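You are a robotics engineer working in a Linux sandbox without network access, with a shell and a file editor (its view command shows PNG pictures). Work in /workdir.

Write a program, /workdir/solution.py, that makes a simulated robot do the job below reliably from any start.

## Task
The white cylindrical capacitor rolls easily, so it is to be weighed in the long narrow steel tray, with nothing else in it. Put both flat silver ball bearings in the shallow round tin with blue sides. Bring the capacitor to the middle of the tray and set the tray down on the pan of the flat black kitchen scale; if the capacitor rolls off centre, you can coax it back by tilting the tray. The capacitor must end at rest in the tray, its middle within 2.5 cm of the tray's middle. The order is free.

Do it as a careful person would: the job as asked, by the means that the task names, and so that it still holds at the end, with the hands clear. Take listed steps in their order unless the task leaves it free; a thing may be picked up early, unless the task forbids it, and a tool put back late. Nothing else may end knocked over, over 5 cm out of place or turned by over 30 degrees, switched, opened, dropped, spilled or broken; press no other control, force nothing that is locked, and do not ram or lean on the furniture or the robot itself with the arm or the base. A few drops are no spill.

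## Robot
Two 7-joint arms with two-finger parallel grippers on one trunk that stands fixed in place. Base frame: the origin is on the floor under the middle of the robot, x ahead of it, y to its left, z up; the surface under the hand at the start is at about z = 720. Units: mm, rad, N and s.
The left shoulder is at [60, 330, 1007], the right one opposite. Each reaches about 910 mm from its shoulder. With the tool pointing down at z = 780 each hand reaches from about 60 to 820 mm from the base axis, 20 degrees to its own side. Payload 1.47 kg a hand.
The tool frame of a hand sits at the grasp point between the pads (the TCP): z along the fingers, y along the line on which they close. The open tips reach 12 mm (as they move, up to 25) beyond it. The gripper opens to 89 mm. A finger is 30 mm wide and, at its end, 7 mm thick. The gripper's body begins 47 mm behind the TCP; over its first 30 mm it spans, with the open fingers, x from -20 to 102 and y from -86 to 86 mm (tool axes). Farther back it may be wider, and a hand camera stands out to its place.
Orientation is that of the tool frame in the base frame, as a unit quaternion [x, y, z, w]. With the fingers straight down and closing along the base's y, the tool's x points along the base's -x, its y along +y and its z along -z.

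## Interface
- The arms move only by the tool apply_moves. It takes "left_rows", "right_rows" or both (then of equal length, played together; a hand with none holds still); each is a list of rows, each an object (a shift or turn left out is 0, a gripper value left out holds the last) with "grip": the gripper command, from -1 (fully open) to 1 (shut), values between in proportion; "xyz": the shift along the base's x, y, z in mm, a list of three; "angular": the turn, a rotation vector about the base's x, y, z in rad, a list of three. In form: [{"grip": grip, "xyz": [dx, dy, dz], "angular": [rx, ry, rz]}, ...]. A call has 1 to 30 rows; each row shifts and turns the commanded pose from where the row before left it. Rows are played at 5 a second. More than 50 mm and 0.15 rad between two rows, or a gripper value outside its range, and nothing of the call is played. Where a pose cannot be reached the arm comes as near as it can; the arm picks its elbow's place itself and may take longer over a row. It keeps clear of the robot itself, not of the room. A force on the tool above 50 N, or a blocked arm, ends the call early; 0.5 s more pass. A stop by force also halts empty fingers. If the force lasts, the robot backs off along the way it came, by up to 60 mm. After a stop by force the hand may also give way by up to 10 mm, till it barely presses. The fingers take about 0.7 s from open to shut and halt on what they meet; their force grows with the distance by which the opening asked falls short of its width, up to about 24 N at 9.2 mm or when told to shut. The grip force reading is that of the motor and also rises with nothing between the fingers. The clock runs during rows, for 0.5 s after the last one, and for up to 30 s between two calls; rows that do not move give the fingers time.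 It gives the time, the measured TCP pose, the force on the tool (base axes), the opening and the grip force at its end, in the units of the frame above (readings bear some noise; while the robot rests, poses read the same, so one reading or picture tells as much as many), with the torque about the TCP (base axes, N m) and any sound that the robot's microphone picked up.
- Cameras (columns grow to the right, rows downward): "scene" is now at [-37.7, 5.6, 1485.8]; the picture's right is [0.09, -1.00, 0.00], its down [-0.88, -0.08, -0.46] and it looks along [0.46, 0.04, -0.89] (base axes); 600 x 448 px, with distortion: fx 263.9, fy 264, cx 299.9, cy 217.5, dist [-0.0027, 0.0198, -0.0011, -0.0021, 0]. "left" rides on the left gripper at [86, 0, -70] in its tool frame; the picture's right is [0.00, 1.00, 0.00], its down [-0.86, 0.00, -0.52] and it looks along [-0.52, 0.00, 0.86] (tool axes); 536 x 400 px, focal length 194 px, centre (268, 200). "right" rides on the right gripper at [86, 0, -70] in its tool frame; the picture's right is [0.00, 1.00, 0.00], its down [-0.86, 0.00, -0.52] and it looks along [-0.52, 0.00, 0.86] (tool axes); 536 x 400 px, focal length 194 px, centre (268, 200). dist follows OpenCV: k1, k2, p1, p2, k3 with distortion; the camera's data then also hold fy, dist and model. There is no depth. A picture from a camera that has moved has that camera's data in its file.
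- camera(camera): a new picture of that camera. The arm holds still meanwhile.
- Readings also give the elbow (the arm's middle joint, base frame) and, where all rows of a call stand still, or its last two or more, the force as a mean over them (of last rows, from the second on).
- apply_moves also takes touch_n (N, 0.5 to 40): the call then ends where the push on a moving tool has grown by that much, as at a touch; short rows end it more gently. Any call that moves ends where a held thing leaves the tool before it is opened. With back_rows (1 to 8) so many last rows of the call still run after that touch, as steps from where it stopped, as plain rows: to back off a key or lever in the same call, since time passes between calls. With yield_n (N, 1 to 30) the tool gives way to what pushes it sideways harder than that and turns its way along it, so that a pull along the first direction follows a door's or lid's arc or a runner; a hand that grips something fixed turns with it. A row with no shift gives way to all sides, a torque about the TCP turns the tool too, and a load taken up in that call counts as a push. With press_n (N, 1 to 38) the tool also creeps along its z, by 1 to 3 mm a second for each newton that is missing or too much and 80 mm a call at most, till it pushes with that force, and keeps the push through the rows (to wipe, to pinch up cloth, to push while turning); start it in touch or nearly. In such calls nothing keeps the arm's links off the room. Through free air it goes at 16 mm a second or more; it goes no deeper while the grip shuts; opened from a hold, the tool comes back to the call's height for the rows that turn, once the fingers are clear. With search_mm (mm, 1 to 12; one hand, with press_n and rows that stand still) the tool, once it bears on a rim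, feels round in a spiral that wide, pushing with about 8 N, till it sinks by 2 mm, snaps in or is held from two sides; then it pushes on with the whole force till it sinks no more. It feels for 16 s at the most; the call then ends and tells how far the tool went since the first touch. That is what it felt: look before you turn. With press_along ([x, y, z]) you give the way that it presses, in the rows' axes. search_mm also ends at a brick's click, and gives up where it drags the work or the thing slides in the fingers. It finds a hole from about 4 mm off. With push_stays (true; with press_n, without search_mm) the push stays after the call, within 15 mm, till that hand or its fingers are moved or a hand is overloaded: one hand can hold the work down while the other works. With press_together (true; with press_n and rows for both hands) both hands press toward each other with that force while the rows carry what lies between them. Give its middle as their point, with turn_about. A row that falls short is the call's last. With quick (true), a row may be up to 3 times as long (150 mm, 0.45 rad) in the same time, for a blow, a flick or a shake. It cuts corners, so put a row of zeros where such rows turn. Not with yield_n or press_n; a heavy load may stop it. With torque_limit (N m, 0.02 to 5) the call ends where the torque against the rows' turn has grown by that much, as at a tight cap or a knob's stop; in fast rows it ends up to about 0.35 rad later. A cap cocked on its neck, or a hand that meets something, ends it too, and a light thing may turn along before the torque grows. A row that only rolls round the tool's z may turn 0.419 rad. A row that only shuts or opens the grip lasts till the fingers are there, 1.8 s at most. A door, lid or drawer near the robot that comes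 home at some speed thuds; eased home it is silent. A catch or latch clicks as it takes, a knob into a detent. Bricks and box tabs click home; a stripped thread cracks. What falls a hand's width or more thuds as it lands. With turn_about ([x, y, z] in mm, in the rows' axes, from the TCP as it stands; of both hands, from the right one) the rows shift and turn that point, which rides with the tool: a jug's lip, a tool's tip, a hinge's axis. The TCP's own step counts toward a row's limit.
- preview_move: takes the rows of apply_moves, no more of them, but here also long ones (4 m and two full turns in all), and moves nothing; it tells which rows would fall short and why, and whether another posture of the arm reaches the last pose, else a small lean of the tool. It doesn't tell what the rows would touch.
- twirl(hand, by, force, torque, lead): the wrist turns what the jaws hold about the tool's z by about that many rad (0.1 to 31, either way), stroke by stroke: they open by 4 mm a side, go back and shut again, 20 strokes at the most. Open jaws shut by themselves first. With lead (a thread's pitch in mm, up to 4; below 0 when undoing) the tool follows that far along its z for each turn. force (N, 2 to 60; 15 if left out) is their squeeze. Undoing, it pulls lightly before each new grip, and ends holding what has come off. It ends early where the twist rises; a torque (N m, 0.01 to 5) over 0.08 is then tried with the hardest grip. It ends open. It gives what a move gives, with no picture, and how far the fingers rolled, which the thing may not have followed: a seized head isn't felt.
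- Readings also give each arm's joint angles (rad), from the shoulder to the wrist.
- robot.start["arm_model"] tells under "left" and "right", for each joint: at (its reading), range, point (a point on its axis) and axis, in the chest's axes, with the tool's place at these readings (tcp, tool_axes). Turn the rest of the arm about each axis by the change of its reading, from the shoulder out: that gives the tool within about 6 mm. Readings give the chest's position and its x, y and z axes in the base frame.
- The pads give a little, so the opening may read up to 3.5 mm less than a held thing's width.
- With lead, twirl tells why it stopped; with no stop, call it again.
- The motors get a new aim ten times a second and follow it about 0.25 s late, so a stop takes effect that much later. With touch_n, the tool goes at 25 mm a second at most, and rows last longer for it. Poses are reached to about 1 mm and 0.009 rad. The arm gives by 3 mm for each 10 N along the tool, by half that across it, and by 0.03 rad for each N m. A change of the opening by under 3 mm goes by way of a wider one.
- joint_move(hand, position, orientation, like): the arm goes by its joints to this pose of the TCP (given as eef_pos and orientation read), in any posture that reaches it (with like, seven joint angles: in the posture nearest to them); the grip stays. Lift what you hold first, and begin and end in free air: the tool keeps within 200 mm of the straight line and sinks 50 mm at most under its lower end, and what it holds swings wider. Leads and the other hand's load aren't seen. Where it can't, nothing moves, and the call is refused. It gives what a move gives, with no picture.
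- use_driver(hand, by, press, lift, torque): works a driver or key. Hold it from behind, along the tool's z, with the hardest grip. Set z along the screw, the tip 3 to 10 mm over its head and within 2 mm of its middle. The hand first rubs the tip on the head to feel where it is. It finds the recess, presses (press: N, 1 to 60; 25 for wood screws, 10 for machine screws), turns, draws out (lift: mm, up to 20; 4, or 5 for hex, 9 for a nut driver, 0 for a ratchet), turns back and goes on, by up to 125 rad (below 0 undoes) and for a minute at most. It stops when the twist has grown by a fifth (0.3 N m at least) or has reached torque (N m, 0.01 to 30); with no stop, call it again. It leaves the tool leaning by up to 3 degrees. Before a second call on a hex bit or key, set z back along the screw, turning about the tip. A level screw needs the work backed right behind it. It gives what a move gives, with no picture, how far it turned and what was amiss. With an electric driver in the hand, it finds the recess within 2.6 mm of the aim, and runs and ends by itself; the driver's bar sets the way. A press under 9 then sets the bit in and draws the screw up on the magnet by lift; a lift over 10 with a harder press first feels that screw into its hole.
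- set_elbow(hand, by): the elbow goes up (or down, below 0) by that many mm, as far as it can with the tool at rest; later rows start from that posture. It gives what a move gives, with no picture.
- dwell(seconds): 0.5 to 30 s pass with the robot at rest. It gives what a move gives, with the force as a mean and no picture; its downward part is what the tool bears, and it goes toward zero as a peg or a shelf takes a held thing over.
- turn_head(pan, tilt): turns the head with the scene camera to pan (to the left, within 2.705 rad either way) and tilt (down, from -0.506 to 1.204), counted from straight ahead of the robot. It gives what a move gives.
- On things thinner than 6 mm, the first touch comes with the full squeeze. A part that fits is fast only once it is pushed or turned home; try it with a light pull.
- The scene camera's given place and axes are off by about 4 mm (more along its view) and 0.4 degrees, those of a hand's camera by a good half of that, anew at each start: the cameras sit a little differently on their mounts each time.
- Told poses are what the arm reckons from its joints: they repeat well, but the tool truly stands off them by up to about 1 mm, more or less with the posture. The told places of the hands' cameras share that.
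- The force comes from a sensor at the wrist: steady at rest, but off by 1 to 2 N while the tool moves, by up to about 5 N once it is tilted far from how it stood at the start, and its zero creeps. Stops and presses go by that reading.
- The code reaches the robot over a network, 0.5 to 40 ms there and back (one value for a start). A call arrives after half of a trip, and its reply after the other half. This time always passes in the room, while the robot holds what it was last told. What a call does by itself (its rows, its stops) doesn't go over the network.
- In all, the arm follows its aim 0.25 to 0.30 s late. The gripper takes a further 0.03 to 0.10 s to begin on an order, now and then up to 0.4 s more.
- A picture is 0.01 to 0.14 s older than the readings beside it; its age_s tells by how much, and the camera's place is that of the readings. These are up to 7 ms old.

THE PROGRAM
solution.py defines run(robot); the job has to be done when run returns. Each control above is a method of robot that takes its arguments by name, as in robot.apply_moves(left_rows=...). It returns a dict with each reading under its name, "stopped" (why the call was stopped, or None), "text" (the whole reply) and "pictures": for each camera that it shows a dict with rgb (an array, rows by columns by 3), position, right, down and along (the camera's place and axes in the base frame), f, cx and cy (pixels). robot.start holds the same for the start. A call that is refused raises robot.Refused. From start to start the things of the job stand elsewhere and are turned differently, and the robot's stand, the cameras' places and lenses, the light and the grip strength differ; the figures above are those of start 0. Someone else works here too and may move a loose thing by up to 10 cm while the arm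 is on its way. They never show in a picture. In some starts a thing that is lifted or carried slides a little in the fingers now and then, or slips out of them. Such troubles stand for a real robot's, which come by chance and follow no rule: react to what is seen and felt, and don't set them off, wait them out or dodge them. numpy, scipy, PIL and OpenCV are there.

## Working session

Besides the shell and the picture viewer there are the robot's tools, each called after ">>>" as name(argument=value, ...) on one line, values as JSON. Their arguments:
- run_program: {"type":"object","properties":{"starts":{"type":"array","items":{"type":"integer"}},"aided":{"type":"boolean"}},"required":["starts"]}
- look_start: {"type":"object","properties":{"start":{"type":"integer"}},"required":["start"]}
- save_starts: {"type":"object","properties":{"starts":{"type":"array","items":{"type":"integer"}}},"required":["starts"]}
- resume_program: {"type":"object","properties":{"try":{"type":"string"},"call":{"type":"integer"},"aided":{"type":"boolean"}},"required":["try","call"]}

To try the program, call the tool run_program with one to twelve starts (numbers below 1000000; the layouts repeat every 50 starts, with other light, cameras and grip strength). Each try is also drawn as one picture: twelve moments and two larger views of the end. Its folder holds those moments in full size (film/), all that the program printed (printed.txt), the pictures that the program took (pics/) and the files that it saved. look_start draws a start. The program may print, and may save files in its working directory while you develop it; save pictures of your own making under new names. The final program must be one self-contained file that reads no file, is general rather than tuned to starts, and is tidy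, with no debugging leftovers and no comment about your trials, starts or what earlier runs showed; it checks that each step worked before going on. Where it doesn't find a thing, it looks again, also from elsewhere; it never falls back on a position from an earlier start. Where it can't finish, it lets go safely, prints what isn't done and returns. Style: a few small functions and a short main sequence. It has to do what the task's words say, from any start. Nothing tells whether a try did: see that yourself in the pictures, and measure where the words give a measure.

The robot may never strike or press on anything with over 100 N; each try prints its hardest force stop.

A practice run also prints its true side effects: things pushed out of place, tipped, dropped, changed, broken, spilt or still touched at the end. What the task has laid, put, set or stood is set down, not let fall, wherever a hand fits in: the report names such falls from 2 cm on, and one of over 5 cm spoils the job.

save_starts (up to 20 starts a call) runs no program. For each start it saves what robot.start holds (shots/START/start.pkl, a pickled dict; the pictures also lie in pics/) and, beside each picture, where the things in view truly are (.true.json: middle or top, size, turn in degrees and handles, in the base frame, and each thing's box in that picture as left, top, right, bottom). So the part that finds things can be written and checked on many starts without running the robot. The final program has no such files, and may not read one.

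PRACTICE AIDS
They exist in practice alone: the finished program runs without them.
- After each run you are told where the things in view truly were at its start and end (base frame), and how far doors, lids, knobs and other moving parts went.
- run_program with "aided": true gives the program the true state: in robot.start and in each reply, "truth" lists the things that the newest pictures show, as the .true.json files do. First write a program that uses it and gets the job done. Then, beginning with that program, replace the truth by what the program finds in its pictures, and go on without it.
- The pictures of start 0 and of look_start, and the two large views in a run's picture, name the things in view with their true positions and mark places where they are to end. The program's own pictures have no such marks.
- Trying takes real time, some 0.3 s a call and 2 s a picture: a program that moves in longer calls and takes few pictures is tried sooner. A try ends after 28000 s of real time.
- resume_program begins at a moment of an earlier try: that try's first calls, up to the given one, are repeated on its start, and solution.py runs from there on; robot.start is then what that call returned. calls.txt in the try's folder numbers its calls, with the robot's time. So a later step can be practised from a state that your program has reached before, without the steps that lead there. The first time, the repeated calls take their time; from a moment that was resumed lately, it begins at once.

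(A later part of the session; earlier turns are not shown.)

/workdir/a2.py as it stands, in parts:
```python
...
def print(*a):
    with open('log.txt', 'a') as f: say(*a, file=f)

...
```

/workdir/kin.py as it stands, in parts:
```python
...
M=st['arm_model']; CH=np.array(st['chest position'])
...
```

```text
bearings_in_tin: the fingers missed
bearings_in_tin: the fingers missed
bearings_in_tin: the fingers missed
bearings_in_tin: the fingers missed
bearings_in_tin: the fingers missed
bearings_in_tin: the fingers missed
bearings_in_tin: the fingers missed
bearings_in_tin: the fingers missed
bearings_in_tin: the fingers missed
bearings_in_tin: the fingers missed
bearings_in_tin: the fingers missed
bearings_in_tin: the fingers missed
bearings_in_tin: the fingers missed
bearings_in_tin: the fingers missed
bearings_in_tin: the fingers missed
bearings_in_tin: the fingers missed
bearings_in_tin: the fingers missed
bearings_in_tin: the fingers missed
bearings_in_tin: the fingers missed
bearings_in_tin: the fingers missed
bearings_in_tin: the fingers missed
Not done or not checked: bearings_in_tin, tray_on_scale, capacitor_in_middle

start 54: the program ran to its end; ended at 540 s after 316 calls; force stops 0; side effects: none; picture: runs/015_start54/film.png
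truly, at the start (base frame, mm): ball bearing middle [761.0, 51.0, 727.0], turned 52.0 degrees; shallow liner tin middle [561.0, 91.0, 731.0], turned 92.0 degrees; ball bearing middle [723.0, 4.0, 727.0], turned 52.0 degrees; new fan capacitor middle [829.0, 151.0, 734.0], turned 52.0 degrees; steel iron tray top [773.0, 66.0, 722.0], turned 52.0 degrees; steel iron tray middle [773.0, 66.0, 727.0], turned 52.0 degrees; kitchen scale pan top [702.0, -220.0, 738.0], turned 90.0 degrees; open varnish tin middle [535.0, -290.0, 763.0], turned 90.0 degrees; steel varnish cup middle [535.0, -180.0, 751.0], turned 90.0 degrees; fibre slot wedge middle [508.0, 189.0, 721.0], turned 104.0 degrees; insulation film square middle [507.0, 328.0, 720.0], its own corners [[522.0, 322.0, 720.0], [514.0, 343.0, 720.0], [492.0, 335.0, 720.0], [500.0, 313.0, 720.0]], 100% lying open; fibre slot wedge middle [527.0, 185.0, 721.0], turned 96.0 degrees; insulation film square middle [545.0, 320.0, 720.0], its own corners [[550.0, 304.0, 720.0], [561.0, 324.0, 720.0], [540.0, 336.0, 720.0], [529.0, 316.0, 720.0]], 100% lying open; fibre slot wedge middle [546.0, 189.0, 721.0], turned 88.0 degrees; fan rotor middle [320.0, 219.0, 743.0], turned 90.0 degrees; insulation film square middle [507.0, 364.0, 720.0], its own corners [[523.0, 363.0, 720.0], [509.0, 381.0, 720.0], [490.0, 366.0, 720.0], [504.0, 348.0, 720.0]], 100% lying open
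truly, at the end (base frame, mm): ball bearing middle [549.0, 76.0, 729.0], turned 116.0 degrees; shallow liner tin middle [561.0, 91.0, 731.0], turned 92.0 degrees; ball bearing middle [573.0, 105.0, 729.0], turned -77.0 degrees; new fan capacitor middle [703.0, -222.0, 752.0], turned 100.0 degrees; steel iron tray top [703.0, -220.0, 740.0], turned 100.0 degrees; steel iron tray middle [703.0, -220.0, 745.0], turned 100.0 degrees; kitchen scale pan top [702.0, -220.0, 738.0], turned 90.0 degrees; open varnish tin middle [535.0, -290.0, 763.0], turned 90.0 degrees; insulation film square middle [507.0, 364.0, 720.0], its own corners [[523.0, 363.0, 720.0], [509.0, 381.0, 720.0], [490.0, 366.0, 720.0], [504.0, 348.0, 720.0]], 100% lying open; insulation film square middle [507.0, 400.0, 720.0], its own corners [[523.0, 403.0, 720.0], [504.0, 417.0, 720.0], [491.0, 397.0, 720.0], [509.0, 384.0, 720.0]], 100% lying open; insulation film square middle [507.0, 328.0, 720.0], its own corners [[522.0, 322.0, 720.0], [514.0, 343.0, 720.0], [492.0, 335.0, 720.0], [500.0, 313.0, 720.0]], 100% lying open; insulation film square middle [545.0, 392.0, 720.0], its own corners [[558.0, 382.0, 720.0], [556.0, 405.0, 720.0], [532.0, 403.0, 720.0], [534.0, 380.0, 720.0]], 100% lying open; insulation film square middle [545.0, 356.0, 720.0], its own corners [[554.0, 342.0, 720.0], [559.0, 365.0, 720.0], [536.0, 370.0, 720.0], [531.0, 348.0, 720.0]], 100% lying open; insulation film square middle [545.0, 320.0, 720.0], its own corners [[550.0, 304.0, 720.0], [561.0, 324.0, 720.0], [540.0, 336.0, 720.0], [529.0, 316.0, 720.0]], 100% lying open; paint brush middle [320.0, -400.0, 728.0], turned -180.0 degrees; steel varnish cup middle [535.0, -180.0, 751.0], turned 90.0 degrees
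truly, parts that move: kitchen scale tare button slides from 0 (shut) to 2 (open) mm: -0 at the start, -0 to -0 on the way, -0 at the end; vice jaw slides from 0 (shut) to 80 (open) mm: 0 at the start, 0 to 0 on the way, 0 at the end
tray_on_scale: stopped in row 11 (right hand): the held thing left the tool; the commanded pose is now the measured one
Done.

start 56: the program ran to its end; ended at 382 s after 221 calls; force stops 0; side effects: none; picture: runs/015_start56/film.png
truly, at the start (base frame, mm): ball bearing middle [770.0, 100.0, 727.0], turned 90.0 degrees; shallow liner tin middle [550.0, 157.0, 731.0], turned 164.0 degrees; ball bearing middle [770.0, 40.0, 727.0], turned 90.0 degrees; new fan capacitor middle [761.0, 221.0, 734.0], turned 90.0 degrees; steel iron tray top [770.0, 120.0, 722.0], turned 90.0 degrees; steel iron tray middle [770.0, 120.0, 727.0], turned 90.0 degrees; kitchen scale pan top [752.0, -170.0, 738.0], turned 90.0 degrees; motor shell middle [370.0, -110.0, 734.0], turned 90.0 degrees; steel varnish cup middle [585.0, -130.0, 751.0], turned 90.0 degrees; open varnish tin middle [585.0, -240.0, 763.0], turned 90.0 degrees; rewound round stator middle [370.0, 30.0, 738.0], turned 90.0 degrees; fan rotor middle [370.0, 269.0, 743.0], turned 90.0 degrees; paint brush middle [370.0, -350.0, 728.0], turned -180.0 degrees; wiping rag middle [584.0, 23.0, 723.0], its own corners [[645.0, -40.0, 723.0], [634.0, 88.0, 723.0], [526.0, 85.0, 724.0], [537.0, -43.0, 723.0]], 100% lying open; fibre slot wedge middle [558.0, 239.0, 721.0], turned 104.0 degrees; fibre slot wedge middle [577.0, 235.0, 721.0], turned 96.0 degrees
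truly, at the end (base frame, mm): ball bearing middle [541.0, 140.0, 729.0], turned 162.0 degrees; shallow liner tin middle [550.0, 157.0, 731.0], turned 164.0 degrees; ball bearing middle [560.0, 170.0, 729.0], turned -18.0 degrees; new fan capacitor middle [752.0, -170.0, 753.0], turned 99.0 degrees; steel iron tray top [751.0, -169.0, 740.0], turned 99.0 degrees; steel iron tray middle [751.0, -169.0, 745.0], turned 99.0 degrees; kitchen scale pan top [752.0, -170.0, 738.0], turned 90.0 degrees; paint brush middle [370.0, -350.0, 728.0], turned -180.0 degrees; insulation film square middle [557.0, 378.0, 720.0], its own corners [[572.0, 372.0, 720.0], [564.0, 393.0, 720.0], [542.0, 385.0, 720.0], [550.0, 363.0, 720.0]], 100% lying open; fan rotor middle [370.0, 269.0, 743.0], turned 90.0 degrees; insulation film square middle [557.0, 414.0, 720.0], its own corners [[573.0, 413.0, 720.0], [559.0, 431.0, 720.0], [540.0, 416.0, 720.0], [554.0, 398.0, 720.0]], 100% lying open; insulation film square middle [557.0, 450.0, 720.0], its own corners [[573.0, 453.0, 720.0], [554.0, 467.0, 720.0], [541.0, 447.0, 720.0], [559.0, 434.0, 720.0]], 100% lying open; insulation film square middle [595.0, 370.0, 720.0], its own corners [[600.0, 354.0, 720.0], [611.0, 374.0, 720.0], [590.0, 386.0, 720.0], [579.0, 366.0, 720.0]], 100% lying open; insulation film square middle [595.0, 406.0, 720.0], its own corners [[604.0, 392.0, 720.0], [609.0, 415.0, 720.0], [586.0, 420.0, 720.0], [581.0, 398.0, 720.0]], 100% lying open; open varnish tin middle [585.0, -240.0, 763.0], turned 90.0 degrees; insulation film square middle [595.0, 442.0, 720.0], its own corners [[608.0, 432.0, 720.0], [606.0, 455.0, 720.0], [582.0, 453.0, 720.0], [584.0, 430.0, 720.0]], 100% lying open
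truly, parts that move: kitchen scale tare button slides from 0 (shut) to 2 (open) mm: -0 at the start, -0 to -0 on the way, -0 at the end
capacitor_in_middle: the capacitor is no longer where it was
capacitor_in_middle: the fingers missed
Done.

start 58: the program ran to its end; ended at 436 s after 251 calls; force stops 0; side effects: none; picture: runs/015_start58/film.png
truly, at the start (base frame, mm): ball bearing middle [771.0, 24.0, 727.0], turned 112.0 degrees; shallow liner tin middle [489.0, 100.0, 731.0], turned -42.0 degrees; ball bearing middle [793.0, -32.0, 727.0], turned 112.0 degrees; new fan capacitor middle [717.0, 133.0, 734.0], turned 112.0 degrees; steel iron tray top [763.0, 42.0, 722.0], turned 112.0 degrees; steel iron tray middle [763.0, 42.0, 727.0], turned 112.0 degrees; kitchen scale pan top [752.0, -220.0, 738.0], turned 90.0 degrees; fan rotor middle [370.0, 219.0, 743.0], turned 90.0 degrees; motor shell middle [370.0, -160.0, 734.0], turned 90.0 degrees; steel varnish cup middle [585.0, -180.0, 751.0], turned 90.0 degrees; open varnish tin middle [585.0, -290.0, 763.0], turned 90.0 degrees; insulation film square middle [557.0, 328.0, 720.0], its own corners [[572.0, 322.0, 720.0], [564.0, 343.0, 720.0], [542.0, 335.0, 720.0], [550.0, 313.0, 720.0]], 100% lying open; rewound round stator middle [370.0, -20.0, 738.0], turned 90.0 degrees; insulation film square middle [557.0, 364.0, 720.0], its own corners [[573.0, 363.0, 720.0], [559.0, 381.0, 720.0], [540.0, 366.0, 720.0], [554.0, 348.0, 720.0]], 100% lying open; insulation film square middle [595.0, 320.0, 720.0], its own corners [[600.0, 304.0, 720.0], [611.0, 324.0, 720.0], [590.0, 336.0, 720.0], [579.0, 316.0, 720.0]], 100% lying open; insulation film square middle [595.0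, 356.0, 720.0], its own corners [[604.0, 342.0, 720.0], [609.0, 365.0, 720.0], [586.0, 370.0, 720.0], [581.0, 348.0, 720.0]], 100% lying open
truly, at the end (base frame, mm): ball bearing middle [479.0, 83.0, 729.0], turned -163.0 degrees; shallow liner tin middle [490.0, 98.0, 731.0], turned -43.0 degrees; ball bearing middle [499.0, 113.0, 729.0], turned 13.0 degrees; new fan capacitor middle [750.0, -220.0, 752.0], turned 109.0 degrees; steel iron tray top [751.0, -218.0, 740.0], turned 109.0 degrees; steel iron tray middle [751.0, -218.0, 745.0], turned 109.0 degrees; kitchen scale pan top [752.0, -220.0, 738.0], turned 90.0 degrees; paint brush middle [370.0, -400.0, 728.0], turned -180.0 degrees; open varnish tin middle [585.0, -290.0, 763.0], turned 90.0 degrees; insulation film square middle [557.0, 364.0, 720.0], its own corners [[573.0, 363.0, 720.0], [559.0, 381.0, 720.0], [540.0, 366.0, 720.0], [554.0, 348.0, 720.0]], 100% lying open; insulation film square middle [557.0, 400.0, 720.0], its own corners [[573.0, 403.0, 720.0], [554.0, 417.0, 720.0], [541.0, 397.0, 720.0], [559.0, 384.0, 720.0]], 100% lying open; insulation film square middle [557.0, 328.0, 720.0], its own corners [[572.0, 322.0, 720.0], [564.0, 343.0, 720.0], [542.0, 335.0, 720.0], [550.0, 313.0, 720.0]], 100% lying open; insulation film square middle [595.0, 392.0, 720.0], its own corners [[608.0, 382.0, 720.0], [606.0, 405.0, 720.0], [582.0, 403.0, 720.0], [584.0, 380.0, 720.0]], 100% lying open; insulation film square middle [595.0, 356.0, 720.0], its own corners [[604.0, 342.0, 720.0], [609.0, 365.0, 720.0], [586.0, 370.0, 720.0], [581.0, 348.0, 720.0]], 100% lying open; insulation film square middle [595.0, 320.0, 720.0], its own corners [[600.0, 304.0, 720.0], [611.0, 324.0, 720.0],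 [590.0, 336.0, 720.0], [579.0, 316.0, 720.0]], 100% lying open; fan rotor middle [370.0, 219.0, 743.0], turned 90.0 degrees
truly, parts that move: kitchen scale tare button slides from 0 (shut) to 2 (open) mm: -0 at the start, -0 to -0 on the way, -0 at the end; vice jaw slides from 0 (shut) to 80 (open) mm: 0 at the start, 0 to 0 on the way, 0 at the end
Done.

start 63: the program ran to its end; ended at 1044 s after 790 calls; force stops 0; side effects: none; picture: runs/015_start63/film.png
truly, at the start (base frame, mm): ball bearing middle [799.0, 65.0, 727.0], turned 141.0 degrees; shallow liner tin middle [566.0, 97.0, 731.0], turned 105.0 degrees; ball bearing middle [845.0, 28.0, 727.0], turned 141.0 degrees; new fan capacitor middle [699.0, 135.0, 734.0], turned 141.0 degrees; steel iron tray top [783.0, 78.0, 722.0], turned 141.0 degrees; steel iron tray middle [783.0, 78.0, 727.0], turned 141.0 degrees; kitchen scale pan top [702.0, -220.0, 738.0], turned 90.0 degrees; steel varnish cup middle [535.0, -180.0, 751.0], turned 90.0 degrees; motor shell middle [320.0, -160.0, 734.0], turned 90.0 degrees; wiping rag middle [534.0, -27.0, 723.0], its own corners [[595.0, -91.0, 723.0], [584.0, 38.0, 723.0], [476.0, 35.0, 724.0], [487.0, -94.0, 723.0]], 100% lying open; open varnish tin middle [535.0, -290.0, 763.0], turned 90.0 degrees; rewound round stator middle [320.0, -20.0, 738.0], turned 90.0 degrees; fan rotor middle [320.0, 219.0, 743.0], turned 90.0 degrees; fibre slot wedge middle [508.0, 189.0, 721.0], turned 104.0 degrees; fibre slot wedge middle [527.0, 185.0, 721.0], turned 96.0 degrees; insulation film square middle [507.0, 328.0, 720.0], its own corners [[522.0, 322.0, 720.0], [514.0, 343.0, 720.0], [492.0, 334.0, 720.0], [500.0, 313.0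, 720.0]], 100% lying open
truly, at the end (base frame, mm): ball bearing middle [558.0, 79.0, 729.0], turned -154.0 degrees; shallow liner tin middle [570.0, 94.0, 731.0], turned 101.0 degrees; ball bearing middle [576.0, 107.0, 735.0], turned -141.0 degrees; new fan capacitor middle [672.0, 173.0, 735.0], turned 90.0 degrees; steel iron tray top [685.0, 72.0, 722.0], turned 90.0 degrees; steel iron tray middle [685.0, 72.0, 727.0], turned 90.0 degrees; kitchen scale pan top [702.0, -220.0, 738.0], turned 90.0 degrees; open varnish tin middle [535.0, -290.0, 763.0], turned 90.0 degrees; insulation film square middle [507.0, 364.0, 720.0], its own corners [[524.0, 362.0, 720.0], [509.0, 380.0, 720.0], [490.0, 366.0, 720.0], [505.0, 348.0, 720.0]], 100% lying open; insulation film square middle [507.0, 400.0, 720.0], its own corners [[523.0, 403.0, 720.0], [504.0, 416.0, 720.0], [491.0, 397.0, 720.0], [510.0, 384.0, 720.0]], 100% lying open; insulation film square middle [507.0, 328.0, 720.0], its own corners [[522.0, 322.0, 720.0], [514.0, 343.0, 720.0], [492.0, 334.0, 720.0], [500.0, 313.0, 720.0]], 100% lying open; insulation film square middle [545.0, 392.0, 720.0], its own corners [[558.0, 381.0, 720.0], [556.0, 404.0, 720.0], [532.0, 403.0, 720.0], [534.0, 380.0, 720.0]], 100% lying open; insulation film square middle [545.0, 356.0, 720.0], its own corners [[554.0, 342.0, 720.0], [559.0, 365.0, 720.0], [536.0, 370.0, 720.0], [531.0, 348.0, 720.0]], 100% lying open; insulation film square middle [545.0, 320.0, 720.0], its own corners [[550.0, 304.0, 720.0], [561.0, 324.0, 720.0], [540.0, 336.0, 720.0], [529.0, 316.0, 720.0]], 100% lying open; paint brush middle [320.0, -400.0, 728.0], turned -180.0 degrees; steel varnish cup middle [535.0, -180.0, 751.0], turned 90.0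 degrees
truly, parts that move: kitchen scale tare button slides from 0 (shut) to 2 (open) mm: -0 at the start, -0 to -0 on the way, -0 at the end
bearings_in_tin: the tin is no longer where it was
bearings_in_tin: the bearing is nowhere to be seen
bearings_in_tin: the bearing is nowhere to be seen
bearings_in_tin: the bearing is nowhere to be seen
bearings_in_tin: the bearing is nowhere to be seen
bearings_in_tin: the bearing is nowhere to be seen
bearings_in_tin: the bearing is nowhere to be seen
bearings_in_tin: the bearing is nowhere to be seen
bearings_in_tin: the bearing is nowhere to be seen
bearings_in_tin: the bearing is nowhere to be seen
bearings_in_tin: the bearing is nowhere to be seen
bearings_in_tin: the bearing is nowhere to be seen
bearings_in_tin: the bearing is nowhere to be seen
bearings_in_tin: the bearing is nowhere to be seen
bearings_in_tin: the bearing is nowhere to be seen
bearings_in_tin: the bearing is nowhere to be seen
bearings_in_tin: the bearing is nowhere to be seen
bearings_in_tin: the bearing is nowhere to be seen
bearings_in_tin: the bearing is nowhere to be seen
Not done or not checked: bearings_in_tin, tray_on_scale, capacitor_in_middle

start 66: the program ran to its end; ended at 911 s after 600 calls; force stops 0; side effects: none; picture: runs/015_start66/film.png
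truly, at the start (base frame, mm): ball bearing middle [786.0, 68.0, 727.0], turned 51.0 degrees; shallow liner tin middle [606.0, 106.0, 731.0], turned -120.0 degrees; ball bearing middle [748.0, 21.0, 727.0], turned 51.0 degrees; new fan capacitor middle [856.0, 167.0, 734.0], turned 51.0 degrees; steel iron tray top [799.0, 83.0, 722.0], turned 51.0 degrees; steel iron tray middle [799.0, 83.0, 727.0], turned 51.0 degrees; kitchen scale pan top [752.0, -220.0, 738.0], turned 90.0 degrees; steel varnish cup middle [585.0, -180.0, 751.0], turned 90.0 degrees; open varnish tin middle [585.0, -290.0, 763.0], turned 90.0 degrees; fan rotor middle [370.0, 219.0, 743.0], turned 90.0 degrees; fibre slot wedge middle [558.0, 189.0, 721.0], turned 104.0 degrees; motor shell middle [370.0, -160.0, 734.0], turned 90.0 degrees; fibre slot wedge middle [577.0, 185.0, 721.0], turned 96.0 degrees; insulation film square middle [557.0, 328.0, 720.0], its own corners [[572.0, 322.0, 720.0], [564.0, 343.0, 720.0], [542.0, 335.0, 720.0], [550.0, 313.0, 720.0]], 100% lying open; fibre slot wedge middle [596.0, 189.0, 721.0], turned 88.0 degrees; wiping rag middle [584.0, -27.0, 723.0], its own corners [[645.0, -90.0, 723.0], [634.0, 38.0, 723.0], [526.0, 35.0, 724.0], [537.0, -93.0, 723.0]], 100% lying open
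truly, at the end (base frame, mm): ball bearing middle [597.0, 89.0, 729.0], turned 115.0 degrees; shallow liner tin middle [607.0, 105.0, 731.0], turned -120.0 degrees; ball bearing middle [616.0, 120.0, 729.0], turned -43.0 degrees; new fan capacitor middle [724.0, -201.0, 753.0], turned 107.0 degrees; steel iron tray top [753.0, -190.0, 740.0], turned 107.0 degrees; steel iron tray middle [753.0, -190.0, 745.0], turned 107.0 degrees; kitchen scale pan top [752.0, -220.0, 738.0], turned 90.0 degrees; paint brush middle [370.0, -400.0, 728.0], turned -180.0 degrees; open varnish tin middle [585.0, -290.0, 763.0], turned 90.0 degrees; insulation film square middle [557.0, 364.0, 720.0], its own corners [[573.0, 363.0, 720.0], [559.0, 381.0, 720.0], [540.0, 366.0, 720.0], [554.0, 348.0, 720.0]], 100% lying open; insulation film square middle [557.0, 400.0, 720.0], its own corners [[573.0, 403.0, 720.0], [554.0, 417.0, 720.0], [541.0, 397.0, 720.0], [559.0, 384.0, 720.0]], 100% lying open; insulation film square middle [557.0, 328.0, 720.0], its own corners [[572.0, 322.0, 720.0], [564.0, 343.0, 720.0], [542.0, 335.0, 720.0], [550.0, 313.0, 720.0]], 100% lying open; insulation film square middle [595.0, 392.0, 720.0], its own corners [[608.0, 382.0, 720.0], [606.0, 405.0, 720.0], [582.0, 403.0, 720.0], [584.0, 380.0, 720.0]], 100% lying open; insulation film square middle [595.0, 356.0, 720.0], its own corners [[604.0, 342.0, 720.0], [609.0, 365.0, 720.0], [586.0, 370.0, 720.0], [581.0, 348.0, 720.0]], 100% lying open; insulation film square middle [595.0, 320.0, 720.0], its own corners [[600.0, 304.0, 720.0], [611.0, 324.0, 720.0], [590.0, 336.0, 720.0], [579.0, 316.0, 720.0]], 100% lying open; fan rotor middle [370.0, 219.0, 743.0], turned 90.0 degrees
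truly, parts that move: kitchen scale tare button slides from 0 (shut) to 2 (open) mm: -0 at the start, -0 to -0 on the way, -0 at the end; vice jaw slides from 0 (shut) to 80 (open) mm: 0 at the start, 0 to 0 on the way, 0 at the end
tray_on_scale: stopped in row 11 (left hand): the held thing left the tool; the commanded pose is now the measured one
tray_on_scale: row 1 steps farther than a row can; nothing moved
tray_on_scale: row 1 steps farther than a row can; nothing moved
tray_on_scale: row 1 steps farther than a row can; nothing moved
tray_on_scale: row 1 steps farther than a row can; nothing moved
tray_on_scale: row 1 steps farther than a row can; nothing moved
tray_on_scale: row 1 steps farther than a row can; nothing moved
tray_on_scale: row 1 steps farther than a row can; nothing moved
tray_on_scale: row 1 steps farther than a row can; nothing moved
tray_on_scale: row 1 steps farther than a row can; nothing moved
tray_on_scale: row 1 steps farther than a row can; nothing moved
tray_on_scale: row 1 steps farther than a row can; nothing moved
tray_on_scale: row 1 steps farther than a row can; nothing moved
Not done or not checked: tray_on_scale, capacitor_in_middle, bearings_in_tin

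start 69: the program ran to its end; ended at 829 s after 524 calls; force stops 0; side effects: none; picture: runs/015_start69/film.png
truly, at the start (base frame, mm): ball bearing middle [720.0, 50.0, 727.0], turned 90.0 degrees; shallow liner tin middle [417.0, 91.0, 731.0], turned 107.0 degrees; ball bearing middle [720.0, -10.0, 727.0], turned 90.0 degrees; new fan capacitor middle [711.0, 171.0, 734.0], turned 90.0 degrees; steel iron tray top [720.0, 70.0, 722.0], turned 90.0 degrees; steel iron tray middle [720.0, 70.0, 727.0], turned 90.0 degrees; kitchen scale pan top [702.0, -220.0, 738.0], turned 90.0 degrees; steel varnish cup middle [535.0, -180.0, 751.0], turned 90.0 degrees; open varnish tin middle [535.0, -290.0, 763.0], turned 90.0 degrees; fibre slot wedge middle [508.0, 189.0, 721.0], turned 104.0 degrees; fibre slot wedge middle [527.0, 185.0, 721.0], turned 96.0 degrees; fibre slot wedge middle [546.0, 189.0, 721.0], turned 88.0 degrees; fibre slot wedge middle [565.0, 185.0, 721.0], turned 80.0 degrees; insulation film square middle [507.0, 328.0, 720.0], its own corners [[522.0, 322.0, 720.0], [514.0, 343.0, 720.0], [492.0, 335.0, 720.0], [500.0, 313.0, 720.0]], 100% lying open; insulation film square middle [545.0, 320.0, 720.0], its own corners [[550.0, 304.0, 720.0], [561.0, 324.0, 720.0], [540.0, 336.0, 720.0], [529.0, 316.0, 720.0]], 100% lying open; fan rotor middle [320.0, 219.0, 743.0], turned 90.0 degrees
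truly, at the end (base frame, mm): ball bearing middle [407.0, 74.0, 729.0], turned 155.0 degrees; shallow liner tin middle [418.0, 89.0, 731.0], turned 107.0 degrees; ball bearing middle [427.0, 104.0, 729.0], turned -25.0 degrees; new fan capacitor middle [728.0, -170.0, 753.0], turned 98.0 degrees; steel iron tray top [701.0, -169.0, 740.0], turned 97.0 degrees; steel iron tray middle [701.0, -169.0, 745.0], turned 97.0 degrees; kitchen scale pan top [702.0, -220.0, 738.0], turned 90.0 degrees; open varnish tin middle [535.0, -290.0, 763.0], turned 90.0 degrees; insulation film square middle [507.0, 364.0, 720.0], its own corners [[523.0, 363.0, 720.0], [509.0, 381.0, 720.0], [490.0, 366.0, 720.0], [504.0, 348.0, 720.0]], 100% lying open; insulation film square middle [507.0, 400.0, 720.0], its own corners [[523.0, 403.0, 720.0], [504.0, 417.0, 720.0], [491.0, 397.0, 720.0], [509.0, 384.0, 720.0]], 100% lying open; insulation film square middle [507.0, 328.0, 720.0], its own corners [[522.0, 322.0, 720.0], [514.0, 343.0, 720.0], [492.0, 335.0, 720.0], [500.0, 313.0, 720.0]], 100% lying open; insulation film square middle [545.0, 392.0, 720.0], its own corners [[558.0, 382.0, 720.0], [556.0, 405.0, 720.0], [532.0, 403.0, 720.0], [534.0, 380.0, 720.0]], 100% lying open; insulation film square middle [545.0, 356.0, 720.0], its own corners [[554.0, 342.0, 720.0], [559.0, 365.0, 720.0], [536.0, 370.0, 720.0], [531.0, 348.0, 720.0]], 100% lying open; insulation film square middle [545.0, 320.0, 720.0], its own corners [[550.0, 304.0, 720.0], [561.0, 324.0, 720.0], [540.0, 336.0, 720.0], [529.0, 316.0, 720.0]], 100% lying open; paint brush middle [320.0, -400.0, 728.0], turned -180.0 degrees; steel varnish cup middle [535.0, -180.0, 751.0], turned 90.0 degrees
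truly, parts that move: kitchen scale tare button slides from 0 (shut) to 2 (open) mm: -0 at the start, -0 to -0 on the way, -0 at the end; vice jaw slides from 0 (shut) to 80 (open) mm: 0 at the start, 0 to 0 on the way, 0 at the end
survey: the tray is nowhere to be seen
bearings_in_tin: the fingers missed
bearings_in_tin: the fingers missed
bearings_in_tin: the fingers missed
bearings_in_tin: the fingers missed
bearings_in_tin: the fingers missed
bearings_in_tin: the fingers missed
bearings_in_tin: the fingers missed
bearings_in_tin: the fingers missed
bearings_in_tin: the fingers missed
bearings_in_tin: the fingers missed
bearings_in_tin: the fingers missed
bearings_in_tin: the fingers missed
bearings_in_tin: stopped in row 11 (left hand): the held thing left the tool; the commanded pose is now the measured one
tray_on_scale: row 1 steps farther than a row can; nothing moved
tray_on_scale: the fingers missed
tray_on_scale: row 1 steps farther than a row can; nothing moved
Not done or not checked: tray_on_scale, capacitor_in_middle, bearings_in_tin

start 76: the program ran to its end; ended at 1090 s after 691 calls; force stops 0; side effects: none; picture: runs/015_start76/film.png
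truly, at the start (base frame, mm): ball bearing middle [791.0, 26.0, 727.0], turned 86.0 degrees; shallow liner tin middle [535.0, 60.0, 731.0], turned 90.0 degrees; ball bearing middle [786.0, -33.0, 727.0], turned 86.0 degrees; new fan capacitor middle [791.0, 148.0, 734.0], turned 86.0 degrees; steel iron tray top [792.0, 46.0, 722.0], turned 86.0 degrees; steel iron tray middle [792.0, 46.0, 727.0], turned 86.0 degrees; kitchen scale pan top [702.0, -270.0, 738.0], turned 90.0 degrees; steel varnish cup middle [535.0, -230.0, 751.0], turned 90.0 degrees; open varnish tin middle [535.0, -340.0, 763.0], turned 90.0 degrees; wiping rag middle [534.0, -77.0, 723.0], its own corners [[595.0, -140.0, 723.0], [584.0, -12.0, 723.0], [476.0, -15.0, 724.0], [487.0, -143.0, 723.0]], 100% lying open; fan rotor middle [320.0, 169.0, 743.0], turned 90.0 degrees; motor shell middle [320.0, -210.0, 734.0], turned 90.0 degrees; kitchen scale middle [720.0, -270.0, 729.0], turned 90.0 degrees; fibre slot wedge middle [508.0, 139.0, 721.0], turned 104.0 degrees; fibre slot wedge middle [527.0, 135.0, 721.0], turned 96.0 degrees; rewound round stator middle [320.0, -70.0, 738.0], turned 90.0 degrees
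truly, at the end (base frame, mm): ball bearing middle [526.0, 44.0, 729.0], turned 164.0 degrees; shallow liner tin middle [537.0, 58.0, 731.0], turned 89.0 degrees; ball bearing middle [546.0, 71.0, 735.0], turned -17.0 degrees; new fan capacitor middle [735.0, -203.0, 753.0], turned 97.0 degrees; steel iron tray top [705.0, -210.0, 740.0], turned 97.0 degrees; steel iron tray middle [705.0, -210.0, 745.0], turned 97.0 degrees; kitchen scale pan top [702.0, -270.0, 738.0], turned 90.0 degrees; open varnish tin middle [535.0, -340.0, 763.0], turned 90.0 degrees; insulation film square middle [507.0, 350.0, 720.0], its own corners [[523.0, 353.0, 720.0], [504.0, 367.0, 720.0], [491.0, 347.0, 720.0], [509.0, 334.0, 720.0]], 100% lying open; insulation film square middle [507.0, 314.0, 720.0], its own corners [[523.0, 313.0, 720.0], [509.0, 331.0, 720.0], [490.0, 316.0, 720.0], [505.0, 298.0, 720.0]], 100% lying open; insulation film square middle [545.0, 342.0, 720.0], its own corners [[558.0, 332.0, 720.0], [556.0, 355.0, 720.0], [532.0, 353.0, 720.0], [534.0, 330.0, 720.0]], 100% lying open; insulation film square middle [507.0, 278.0, 720.0], its own corners [[522.0, 272.0, 720.0], [514.0, 293.0, 720.0], [492.0, 285.0, 720.0], [500.0, 263.0, 720.0]], 100% lying open; insulation film square middle [545.0, 306.0, 720.0], its own corners [[554.0, 292.0, 720.0], [559.0, 315.0, 720.0], [536.0, 320.0, 720.0], [531.0, 298.0, 720.0]], 100% lying open; steel varnish cup middle [535.0, -230.0, 751.0], turned 90.0 degrees; paint brush middle [320.0, -450.0, 728.0], turned -180.0 degrees; insulation film square middle [545.0, 270.0, 720.0], its own corners [[550.0, 254.0, 720.0], [561.0, 274.0, 720.0], [540.0, 286.0, 720.0], [529.0, 266.0, 720.0]], 100% lying open
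truly, parts that move: boost knob turns from 0 (shut) to 160 (open) degrees: 0 at the start, 0 to 0 on the way, 0 at the end; kitchen scale tare button slides from 0 (shut) to 2 (open) mm: -0 at the start, -0 to -0 on the way, -0 at the end; vice jaw slides from 0 (shut) to 80 (open) mm: 0 at the start, 0 to 0 on the way, 0 at the end
bearings_in_tin: the bearing is nowhere to be seen
tray_on_scale: the fingers missed
tray_on_scale: row 1 steps farther than a row can; nothing moved
tray_on_scale: the fingers missed
tray_on_scale: the fingers missed
tray_on_scale: the fingers missed
tray_on_scale: the fingers missed
tray_on_scale: the fingers missed
tray_on_scale: the fingers missed
tray_on_scale: the fingers missed
tray_on_scale: the fingers missed
tray_on_scale: the fingers missed
tray_on_scale: the fingers missed
tray_on_scale: the fingers missed
tray_on_scale: the fingers missed
tray_on_scale: the fingers missed
tray_on_scale: the fingers missed
Not done or not checked: tray_on_scale, capacitor_in_middle, bearings_in_tin
```

```bash
cd /workdir && for s in 54 66; do echo == $s; grep -n "" runs/015_start$s/log.txt | grep -B12 -A22 -m1 "left the tool"; done | cut -c1-220
```

```text
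== 54
61:  seize left [0,44,4] [52,0,-3] cost 84 dz -1.1 w 2.5 f 23.9
62:  release left [638.2,72.2,723.3] w 2.2 fz -2.6
63:tray_on_scale t=291
64:      true 39 {'capacitor': '[684,70,735,91,0]', 'tray': '[682,71,727,89,0]'}
65:    search scale #39+1 [702.5,-218.5,720,-0.5] err 1.6
66:    search tray #40+1 [683.5,71.5,720,89.5] err 1.6
67:capacitor_in_middle t=307
68:    search tray #41+1 [683,71.5,720,89.5] err 1.1
69:    search capacitor #42+1 [687.5,70,720,90] err 3.5
70:    search capacitor #43+1 [688,70.5,720,90] err 4.0
71:    confirm tray #45 [683.5,71.5,720,89.5] err 1.6
72:  seize left [107,44,5] [-90,9,0] cost 13 dz -0.1 w 2.2 f 23.9; right [-129,0,3] [-1,-0,-0] cost 1 dz 0.4 w 2.2 f 23.7
73:  TROUBLE tray_on_scale Trouble('stopped in row 11 (right hand): the held thing left the tool; the commanded pose is now the measured 
74:let_go t=341
75:  release left [639.8,179,726.8] w 2.2 fz 0.0
76:tray_on_scale t=348
77:    search scale #46+1 [702,-219,720,-0.5] err 1.0
78:    search tray #47+1 [684,71,720,90] err 1.0
79:capacitor_in_middle t=365
80:    search tray #48+1 [684,71.5,720,90] err 1.1
81:    search capacitor #49+1 [689,71.5,720,90] err 4.0
82:    search capacitor #50+1 [689,71.5,720,90] err 4.0
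83:    confirm tray #52 [684.5,71.5,720,90] err 1.6
84:  seize left [107,44,5] [-90,9,0] cost 13 dz -0.1 w 2.2 f 23.4; right [-129,0,3] [-0,0,-0] cost 1 dz 0.1 w 2.2 f 23.5
85:    SHORT left [640.8,-105.4,753.3] [-81,9,-0] [-1.5,39.9,-0.2]
86:    SHORT right [721.4,-332,751] [9,-0,-0] [-5.4,38.3,-0.4]
87:    SHORT left [640.9,-120.3,753.3] [-80.5,9,0] [-1.9,41.6,4.5]
88:    SHORT right [723.3,-346.2,751] [9.5,0,0] [-5.5,34.3,-2.8]
89:  release left [637.1,-81.5,755.4] w 2.2 fz -2.0; right [718.7,-314,744.1] w 2.5 fz -3.2
90:    SHORT left [635.5,-70.9,809.3] [-81.5,11.3,0.1] [2.4,-10.1,-53.5]
91:    SHORT right [719.3,-316,799.1] [9.1,-0.3,2.1] [-1.9,1.7,-48.9]
92:tray_on_scale t=407
93:    SHORT left [637.9,-81,815] [-82,11.3,0.1] [0.1,0,-59.2]
94:    SHORT left [637.9,-81,850] [-82,11.3,0.1] [0,0,-94.2]
95:      true 53 {'capacitor': '[705,-192,753,98,0]', 'tray': '[698,-186,745,98,0]'}
== 66
75:    search tray #52+1 [737.5,70,720,88] err 1.1
76:    search capacitor #53+1 [735.5,71,720,90] err 3.5
77:    search capacitor #54+4 [733.5,60.5,720,90] err 10.6
78:tray_on_scale t=363
79:    search scale #58+1 [753,-218,720,-0.5] err 2.2
80:    search tray #59+1 [737.5,70.5,720,88] err 1.6
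81:capacitor_in_middle t=371
82:    search tray #60+1 [738,70.5,720,88] err 1.8
83:    search capacitor #61+4 [733.5,60,720,90] err 11.1
84:    search capacitor #65+4 [733,60.5,720,90] err 10.5
85:    confirm tray #70 [738,70.5,720,88] err 1.8
86:  seize left [105,44,8] [-92,18,0] cost 22 dz 0.2 w 2.2 f 24.3; right [-129,-3,5] [-2,9,-0] cost 10 dz 0.2 w 2.2 f 25.4
87:  TROUBLE tray_on_scale Trouble('stopped in row 11 (left hand): the held thing left the tool; the commanded pose is now the measured o
88:let_go t=429
89:  release right [735.7,-57.6,726] w 2.2 fz -1.7
90:tray_on_scale t=435
91:    search scale #71+1 [753,-218,720,-0.5] err 2.2
92:    search tray #72+1 [736.5,72.5,720,88.5] err 1.6
93:capacitor_in_middle t=452
94:    search tray #73+1 [736.5,72,720,88.5] err 1.1
95:    search capacitor #74+3 [734.5,72,720,90] err 3.5
96:    search capacitor #77+4 [733,61,720,90] err 11.2
97:tray_on_scale t=475
98:    search scale #81+1 [752.5,-218,720,-0.5] err 2.1
99:    search tray #82+1 [735.5,72,720,88.5] err 1.1
100:capacitor_in_middle t=483
101:    search tray #83+1 [737,72,720,88.5] err 1.4
102:    search capacitor #84+3 [735,72,720,90] err 4.0
103:    search capacitor #87+3 [735.5,72.5,720,90] err 4.5
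104:    confirm tray #91 [736.5,72,720,88.5] err 1.1
105:  seize left [105,44,8] [-92,18,0] cost 22 dz 0.1 w 2.2 f 24.5; right [-129,-2,5] [-1,6,0] cost 7 dz -0.0 w 2.2 f 24.4
106:    SHORT left [676.6,-117.7,755.6] [-71.5,18,0] [2,38.6,-0.6]
107:    SHORT right [794.2,-325.5,752.6] [18.5,6,-0] [-7,32.9,0.6]
108:    SHORT left [675.9,-133.4,755.6] [-70.5,18,0] [2.1,42.5,3.7]
109:    SHORT right [797.2,-339,752.6] [19.5,6,0] [-3.9,29.8,-2]
```

```bash
cd /workdir && echo == 53; head -52 runs/015_start53/log.txt | tail -36 | cut -c1-200; echo == 63; sed -n 28,62p runs/015_start63/log.txt | cut -c1-200
```

```text
== 53
  seize left [6,-2,8] [-15,21,0] cost 21 dz -1.3 w 34.7 f 28.3
      true 25 {'bearing': '[600,58,760,0,0] [805,9,727,0,0]'}
    confirm tin #25 [632,112,720,0] err 2.0
  release left [630.2,108.1,730.6] w 34.7 fz -0.3
bearings_in_tin t=147
      true 26 {'bearing': '[626,101,729,0,0] [805,9,727,0,0]'}
    search tin #26+1 [632.5,110,720,0] err 1.5
  nudge left -115 728.5
bearings_in_tin t=164
      true 27 {'bearing': '[622,92,729,0,0] [805,9,727,0,0]', 'tin': '[630,109,731,0,0]'}
    search tin #27+1 [632.5,108.5,720,0] err 2.5
    search tray #28+1 [803,88.5,720,93] err 2.1
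    search bearing #29+1 [807,8.5,720,93] err 2.1
    confirm bearing #30 [806,8.5,720,0] err 1.1
    SHORT left [811.6,5.3,764.8] [-30,27,0] [-2,2.2,3.9]
    SHORT left [811.6,5.3,724.8] [-30,27,0] [-2.5,2.6,24.1]
  TROUBLE seize Trouble('the fingers missed')
let_go t=181
bearings_in_tin t=181
    search tin #31+1 [632,108.5,720,0] err 2.1
    search tray #32+1 [803,89,720,93] err 2.0
    search bearing #33+1 [806.5,9,720,93] err 1.5
    confirm bearing #34 [806,9,720,0] err 1.0
    SHORT left [811.6,5.8,764.8] [-30,27,0] [-2.3,2.1,2.4]
    SHORT left [811.6,5.8,724.8] [-30,27,0] [-2.1,3.5,15.5]
  TROUBLE seize Trouble('the fingers missed')
let_go t=200
bearings_in_tin t=200
    search tin #35+1 [632,109,720,0] err 2.0
    search tray #36+1 [803,89,720,93] err 2.0
    search bearing #37+1 [806.5,9,720,93] err 1.5
    confirm bearing #38 [806,9,720,0] err 1.0
    SHORT left [811.6,5.8,764.8] [-30,27,0] [-2.6,2,2.1]
    SHORT left [811.6,5.8,724.8] [-30,27,0] [-1.4,4,15.2]
  TROUBLE seize Trouble('the fingers missed')
let_go t=219
== 63
    search tray #27+1 [783.5,76.5,720,141] err 1.6
    search bearing #28+1 [846.5,27.5,720,141] err 1.6
slide_tray t=170
    search tray #29+1 [782.5,78,720,141.5] err 0.5
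    confirm tray #30 [782.5,78,720,141.5] err 0.5
  seize left [50,44,3] [-39,-0,0] cost 86 dz 0.5 w 2.0 f 25.0
  release left [641.4,121.7,723] w 2.0 fz 0.4
bearings_in_tin t=194
      true 31 {'bearing': '[556,79,729,0,0] [685,-8,727,0,0]', 'capacitor': '[672,173,735,90,0]', 'tray': '[685,72,727,90,0]'}
    search tin #31+1 [567.5,94.5,720,0] err 1.6
    search tray #32+1 [686,71,720,90] err 1.4
    search bearing #33+1 [686,-8.5,720,90] err 1.1
    confirm bearing #34 [684.5,-7,720,0] err 1.1
  seize right [6,-3,3] [-30,-0,-0] cost 3 dz 0.8 w 34.3 f 28.0
      true 35 {'bearing': '[556,79,729,0,0] [567,152,757,0,0]'}
  TROUBLE bearings_in_tin Trouble('the tin is no longer where it was')
let_go t=226
  release right [567.7,147.5,744.1] w 34.3 fz -0.1
bearings_in_tin t=231
      true 36 {'bearing': '[556,78,729,0,0] [569,151,725,0,0]', 'tin': '[567,93,731,0,0]'}
    search tin #36+1 [568,92.5,720,0] err 1.1
    search tray #37+1 [686,71,720,90] err 1.4
    search bearing #38+5 [569.5,150,720,0] err 1.1
    confirm bearing #43 [570,153,720,0] err 2.2
  seize right [2,7,3] [75,0,0] cost 2 dz -3.7 w 34.6 f 27.8
      true 44 {'bearing': '[556,78,729,0,0] [568,156,759,0,0]'}
    confirm tin #44 [566.5,91.5,720,0] err 1.6
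  release right [573.3,93.3,734.4] w 34.6 fz 0.0
  nudge right 54 737.5
bearings_in_tin t=303
      true 45 {'bearing': '[558,79,729,0,0] [576,107,735,0,20]', 'tin': '[570,94,731,0,0]'}
    search tin #45+1 [570.5,93.5,720,0] err 0.7
    search tray #46+1 [685.5,71.5,720,90] err 0.7
  TROUBLE bearings_in_tin Trouble('the bearing is nowhere to be seen')
let_go t=347
```

```bash
cd /workdir && ls runs/015_start54; wc runs/015_start54/calls.txt; sed -n 196,232p runs/015_start54/calls.txt | cut -c1-330; cat kin.py
```

```text
calls.txt
film
film.png
log.txt
pics
printed.txt
shots.pkl
solution.py
 316 1264 7007 runs/015_start54/calls.txt
196 353.8 s apply_moves
197 355.4 s apply_moves
198 357.3 s apply_moves
199 357.3 s camera
200 359.3 s apply_moves
201 361.6 s apply_moves
202 364.6 s apply_moves
203 364.6 s camera
204 367.0 s apply_moves
205 367.0 s camera
206 369.4 s apply_moves
207 369.4 s camera
208 371.9 s dwell
209 372.6 s apply_moves
210 372.6 s camera
211 373.8 s apply_moves
212 377.7 s apply_moves
213 381.3 s apply_moves
214 381.3 s camera
215 381.7 s camera
216 383.2 s apply_moves
217 386.7 s apply_moves
218 387.4 s apply_moves
219 388.6 s apply_moves
220 392.2 s apply_moves
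221 393.0 s apply_moves
222 393.9 s apply_moves
223 396.6 s apply_moves
224 402.4 s apply_moves
225 403.1 s apply_moves
226 404.6 s apply_moves
227 405.9 s apply_moves
228 406.9 s apply_moves
229 407.6 s apply_moves
230 408.4 s apply_moves
231 412.5 s apply_moves
232 414.1 s apply_moves
import numpy as np,pickle
from scipy.spatial.transform import Rotation as Ro
from scipy.optimize import least_squares
st=pickle.load(open('/workdir/shots/0/start.pkl','rb'))
M=st['arm_model']; CH=np.array(st['chest position'])
def fk(h,q,pts=False):
    m=M[h]; R=np.eye(3); t=np.zeros(3); P=[]
    for i in range(7):
        a=np.array(m['axis'][i]); p=np.array(m['point'][i]); P.append(R@p+t+CH)
        Ri=Ro.from_rotvec(a/np.linalg.norm(a)*(q[i]-m['at'][i])).as_matrix()
        t=R@(p-Ri@p)+t; R=R@Ri
    o=(R@np.array(m['tcp'])+t+CH, R@np.array(m['tool_axes']).T)
    return o+(P,) if pts else o
def ik(h,p,R,q0=None):
    m=M[h]; lo,hi=np.array(m['range']).T
    q0=np.array(m['at']) if q0 is None else q0
    def f(q):
        a,B=fk(h,q)
        return np.r_[a-p,200*Ro.from_matrix(B@R.T).as_rotvec(),0.01*(q-q0)]
    r=least_squares(f,np.clip(q0,lo+1e-3,hi-1e-3),bounds=(lo,hi))
    return r.x,np.linalg.norm(r.fun[:6])
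def pose(az,lean):
    # camera on the far side, fingers leaning toward azimuth az
    return (Ro.from_euler('z',az)*Ro.from_euler('y',-lean)*Ro.from_euler('x',np.pi)).as_matrix()
if __name__=='__main__':
    for h in M:
        P=np.array(M[h]['point']); print(h,np.linalg.norm(np.diff(P,axis=0),axis=1),np.linalg.norm(P[6]-M[h]['tcp']))
    q0=np.array(M['left']['at']); q0[6]+=np.pi
    for z in (740,800,860):
      for lean in (0,5,10,15,20,25,30,35,40,45,55):
        az=np.radians(-20); lo,hi=600,950
        for _ in range(8):
            d=(lo+hi)/2
            q,e=ik('left',np.array([60+d*np.cos(az),330+d*np.sin(az),z]),pose(az,np.radians(lean)),q0)
            if e<0.3: lo=d; qq=q
            else: hi=d
        print(z,lean,round(lo),qq.round(2))
```

View /workdir/runs/015_start66/film.png

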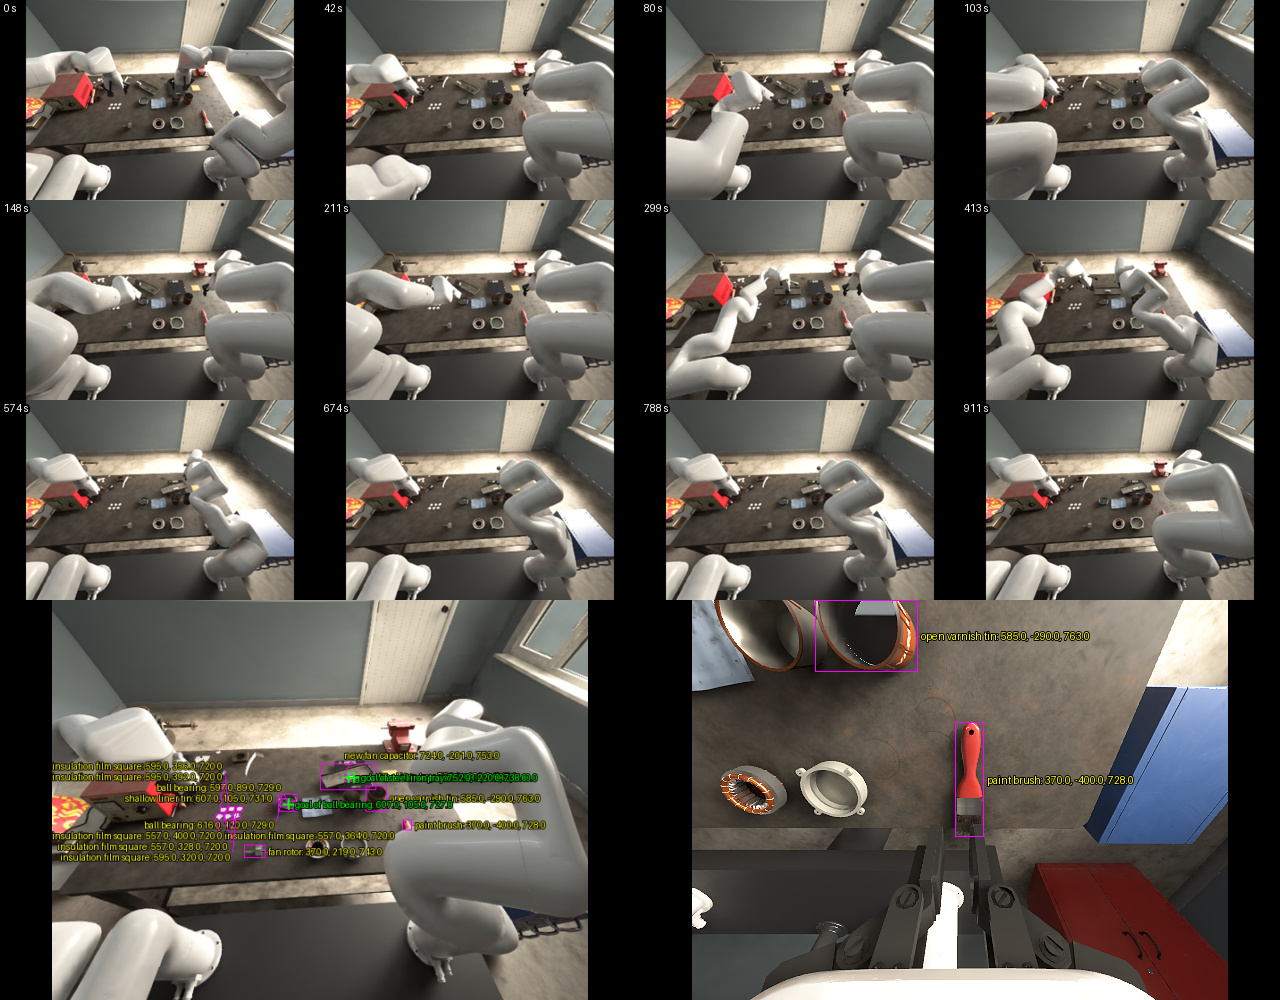

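```bash
cd /workdir && python3 -c "
from kin import *
for h in M:
    print(h); 
    for i in range(7): print(' ',np.round(M[h]['at'][i],2),np.round(M[h]['range'][i],2),np.round(M[h]['point'][i]),np.round(M[h]['axis'][i],2))
"
cat > solution.py <<'E'
def run(robot):
    s=robot.start
    print(s["text"][:1500])
    r=robot.preview_move(left_rows=[{"xyz":[0,-40,0]}],right_rows=[{"xyz":[0,-40,0]}])
    print(r["text"][:1500]); print(r.keys())
E
```

```text
left
  1.82 [-3.05  3.05] [ 60. 330.   0.] [ 0.  0. -1.]
  -0.7 [-2.02  2.06] [ 60. 330.   0.] [ 0.97 -0.25  0.  ]
  -1.41 [-3.05  3.05] [106. 514. 223.] [-0.16 -0.63 -0.76]
  1.86 [-0.05  3.16] [155. 495. 229.] [ 0.34  0.69 -0.64]
  -0.7 [-3.05  3.05] [476. 354. 246.] [-0.84  0.52  0.12]
  1.45 [-1.66  3.11] [476. 354. 246.] [ 0.53  0.85 -0.  ]
  -2.59 [-3.05  3.05] [541. 314. 149.] [-0.  0.  1.]
right
  -1.12 [-3.05  3.05] [  60. -330.    0.] [0. 0. 1.]
  0.34 [-2.02  2.06] [  60. -330.    0.] [0.9  0.44 0.  ]
  1.54 [-3.05  3.05] [ 103. -417.  276.] [ 0.15 -0.3   0.94]
  2.03 [-0.05  3.16] [ 150. -395.  276.] [-0.39  0.86  0.33]
  -0.38 [-3.05  3.05] [ 448. -229.  194.] [ 0.75  0.5  -0.43]
  1.13 [-1.66  3.11] [ 448. -229.  194.] [-0.56  0.83 -0.  ]
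  -2.55 [-3.05  3.05] [ 512. -186.   97.] [ 0.  0. -1.]
```

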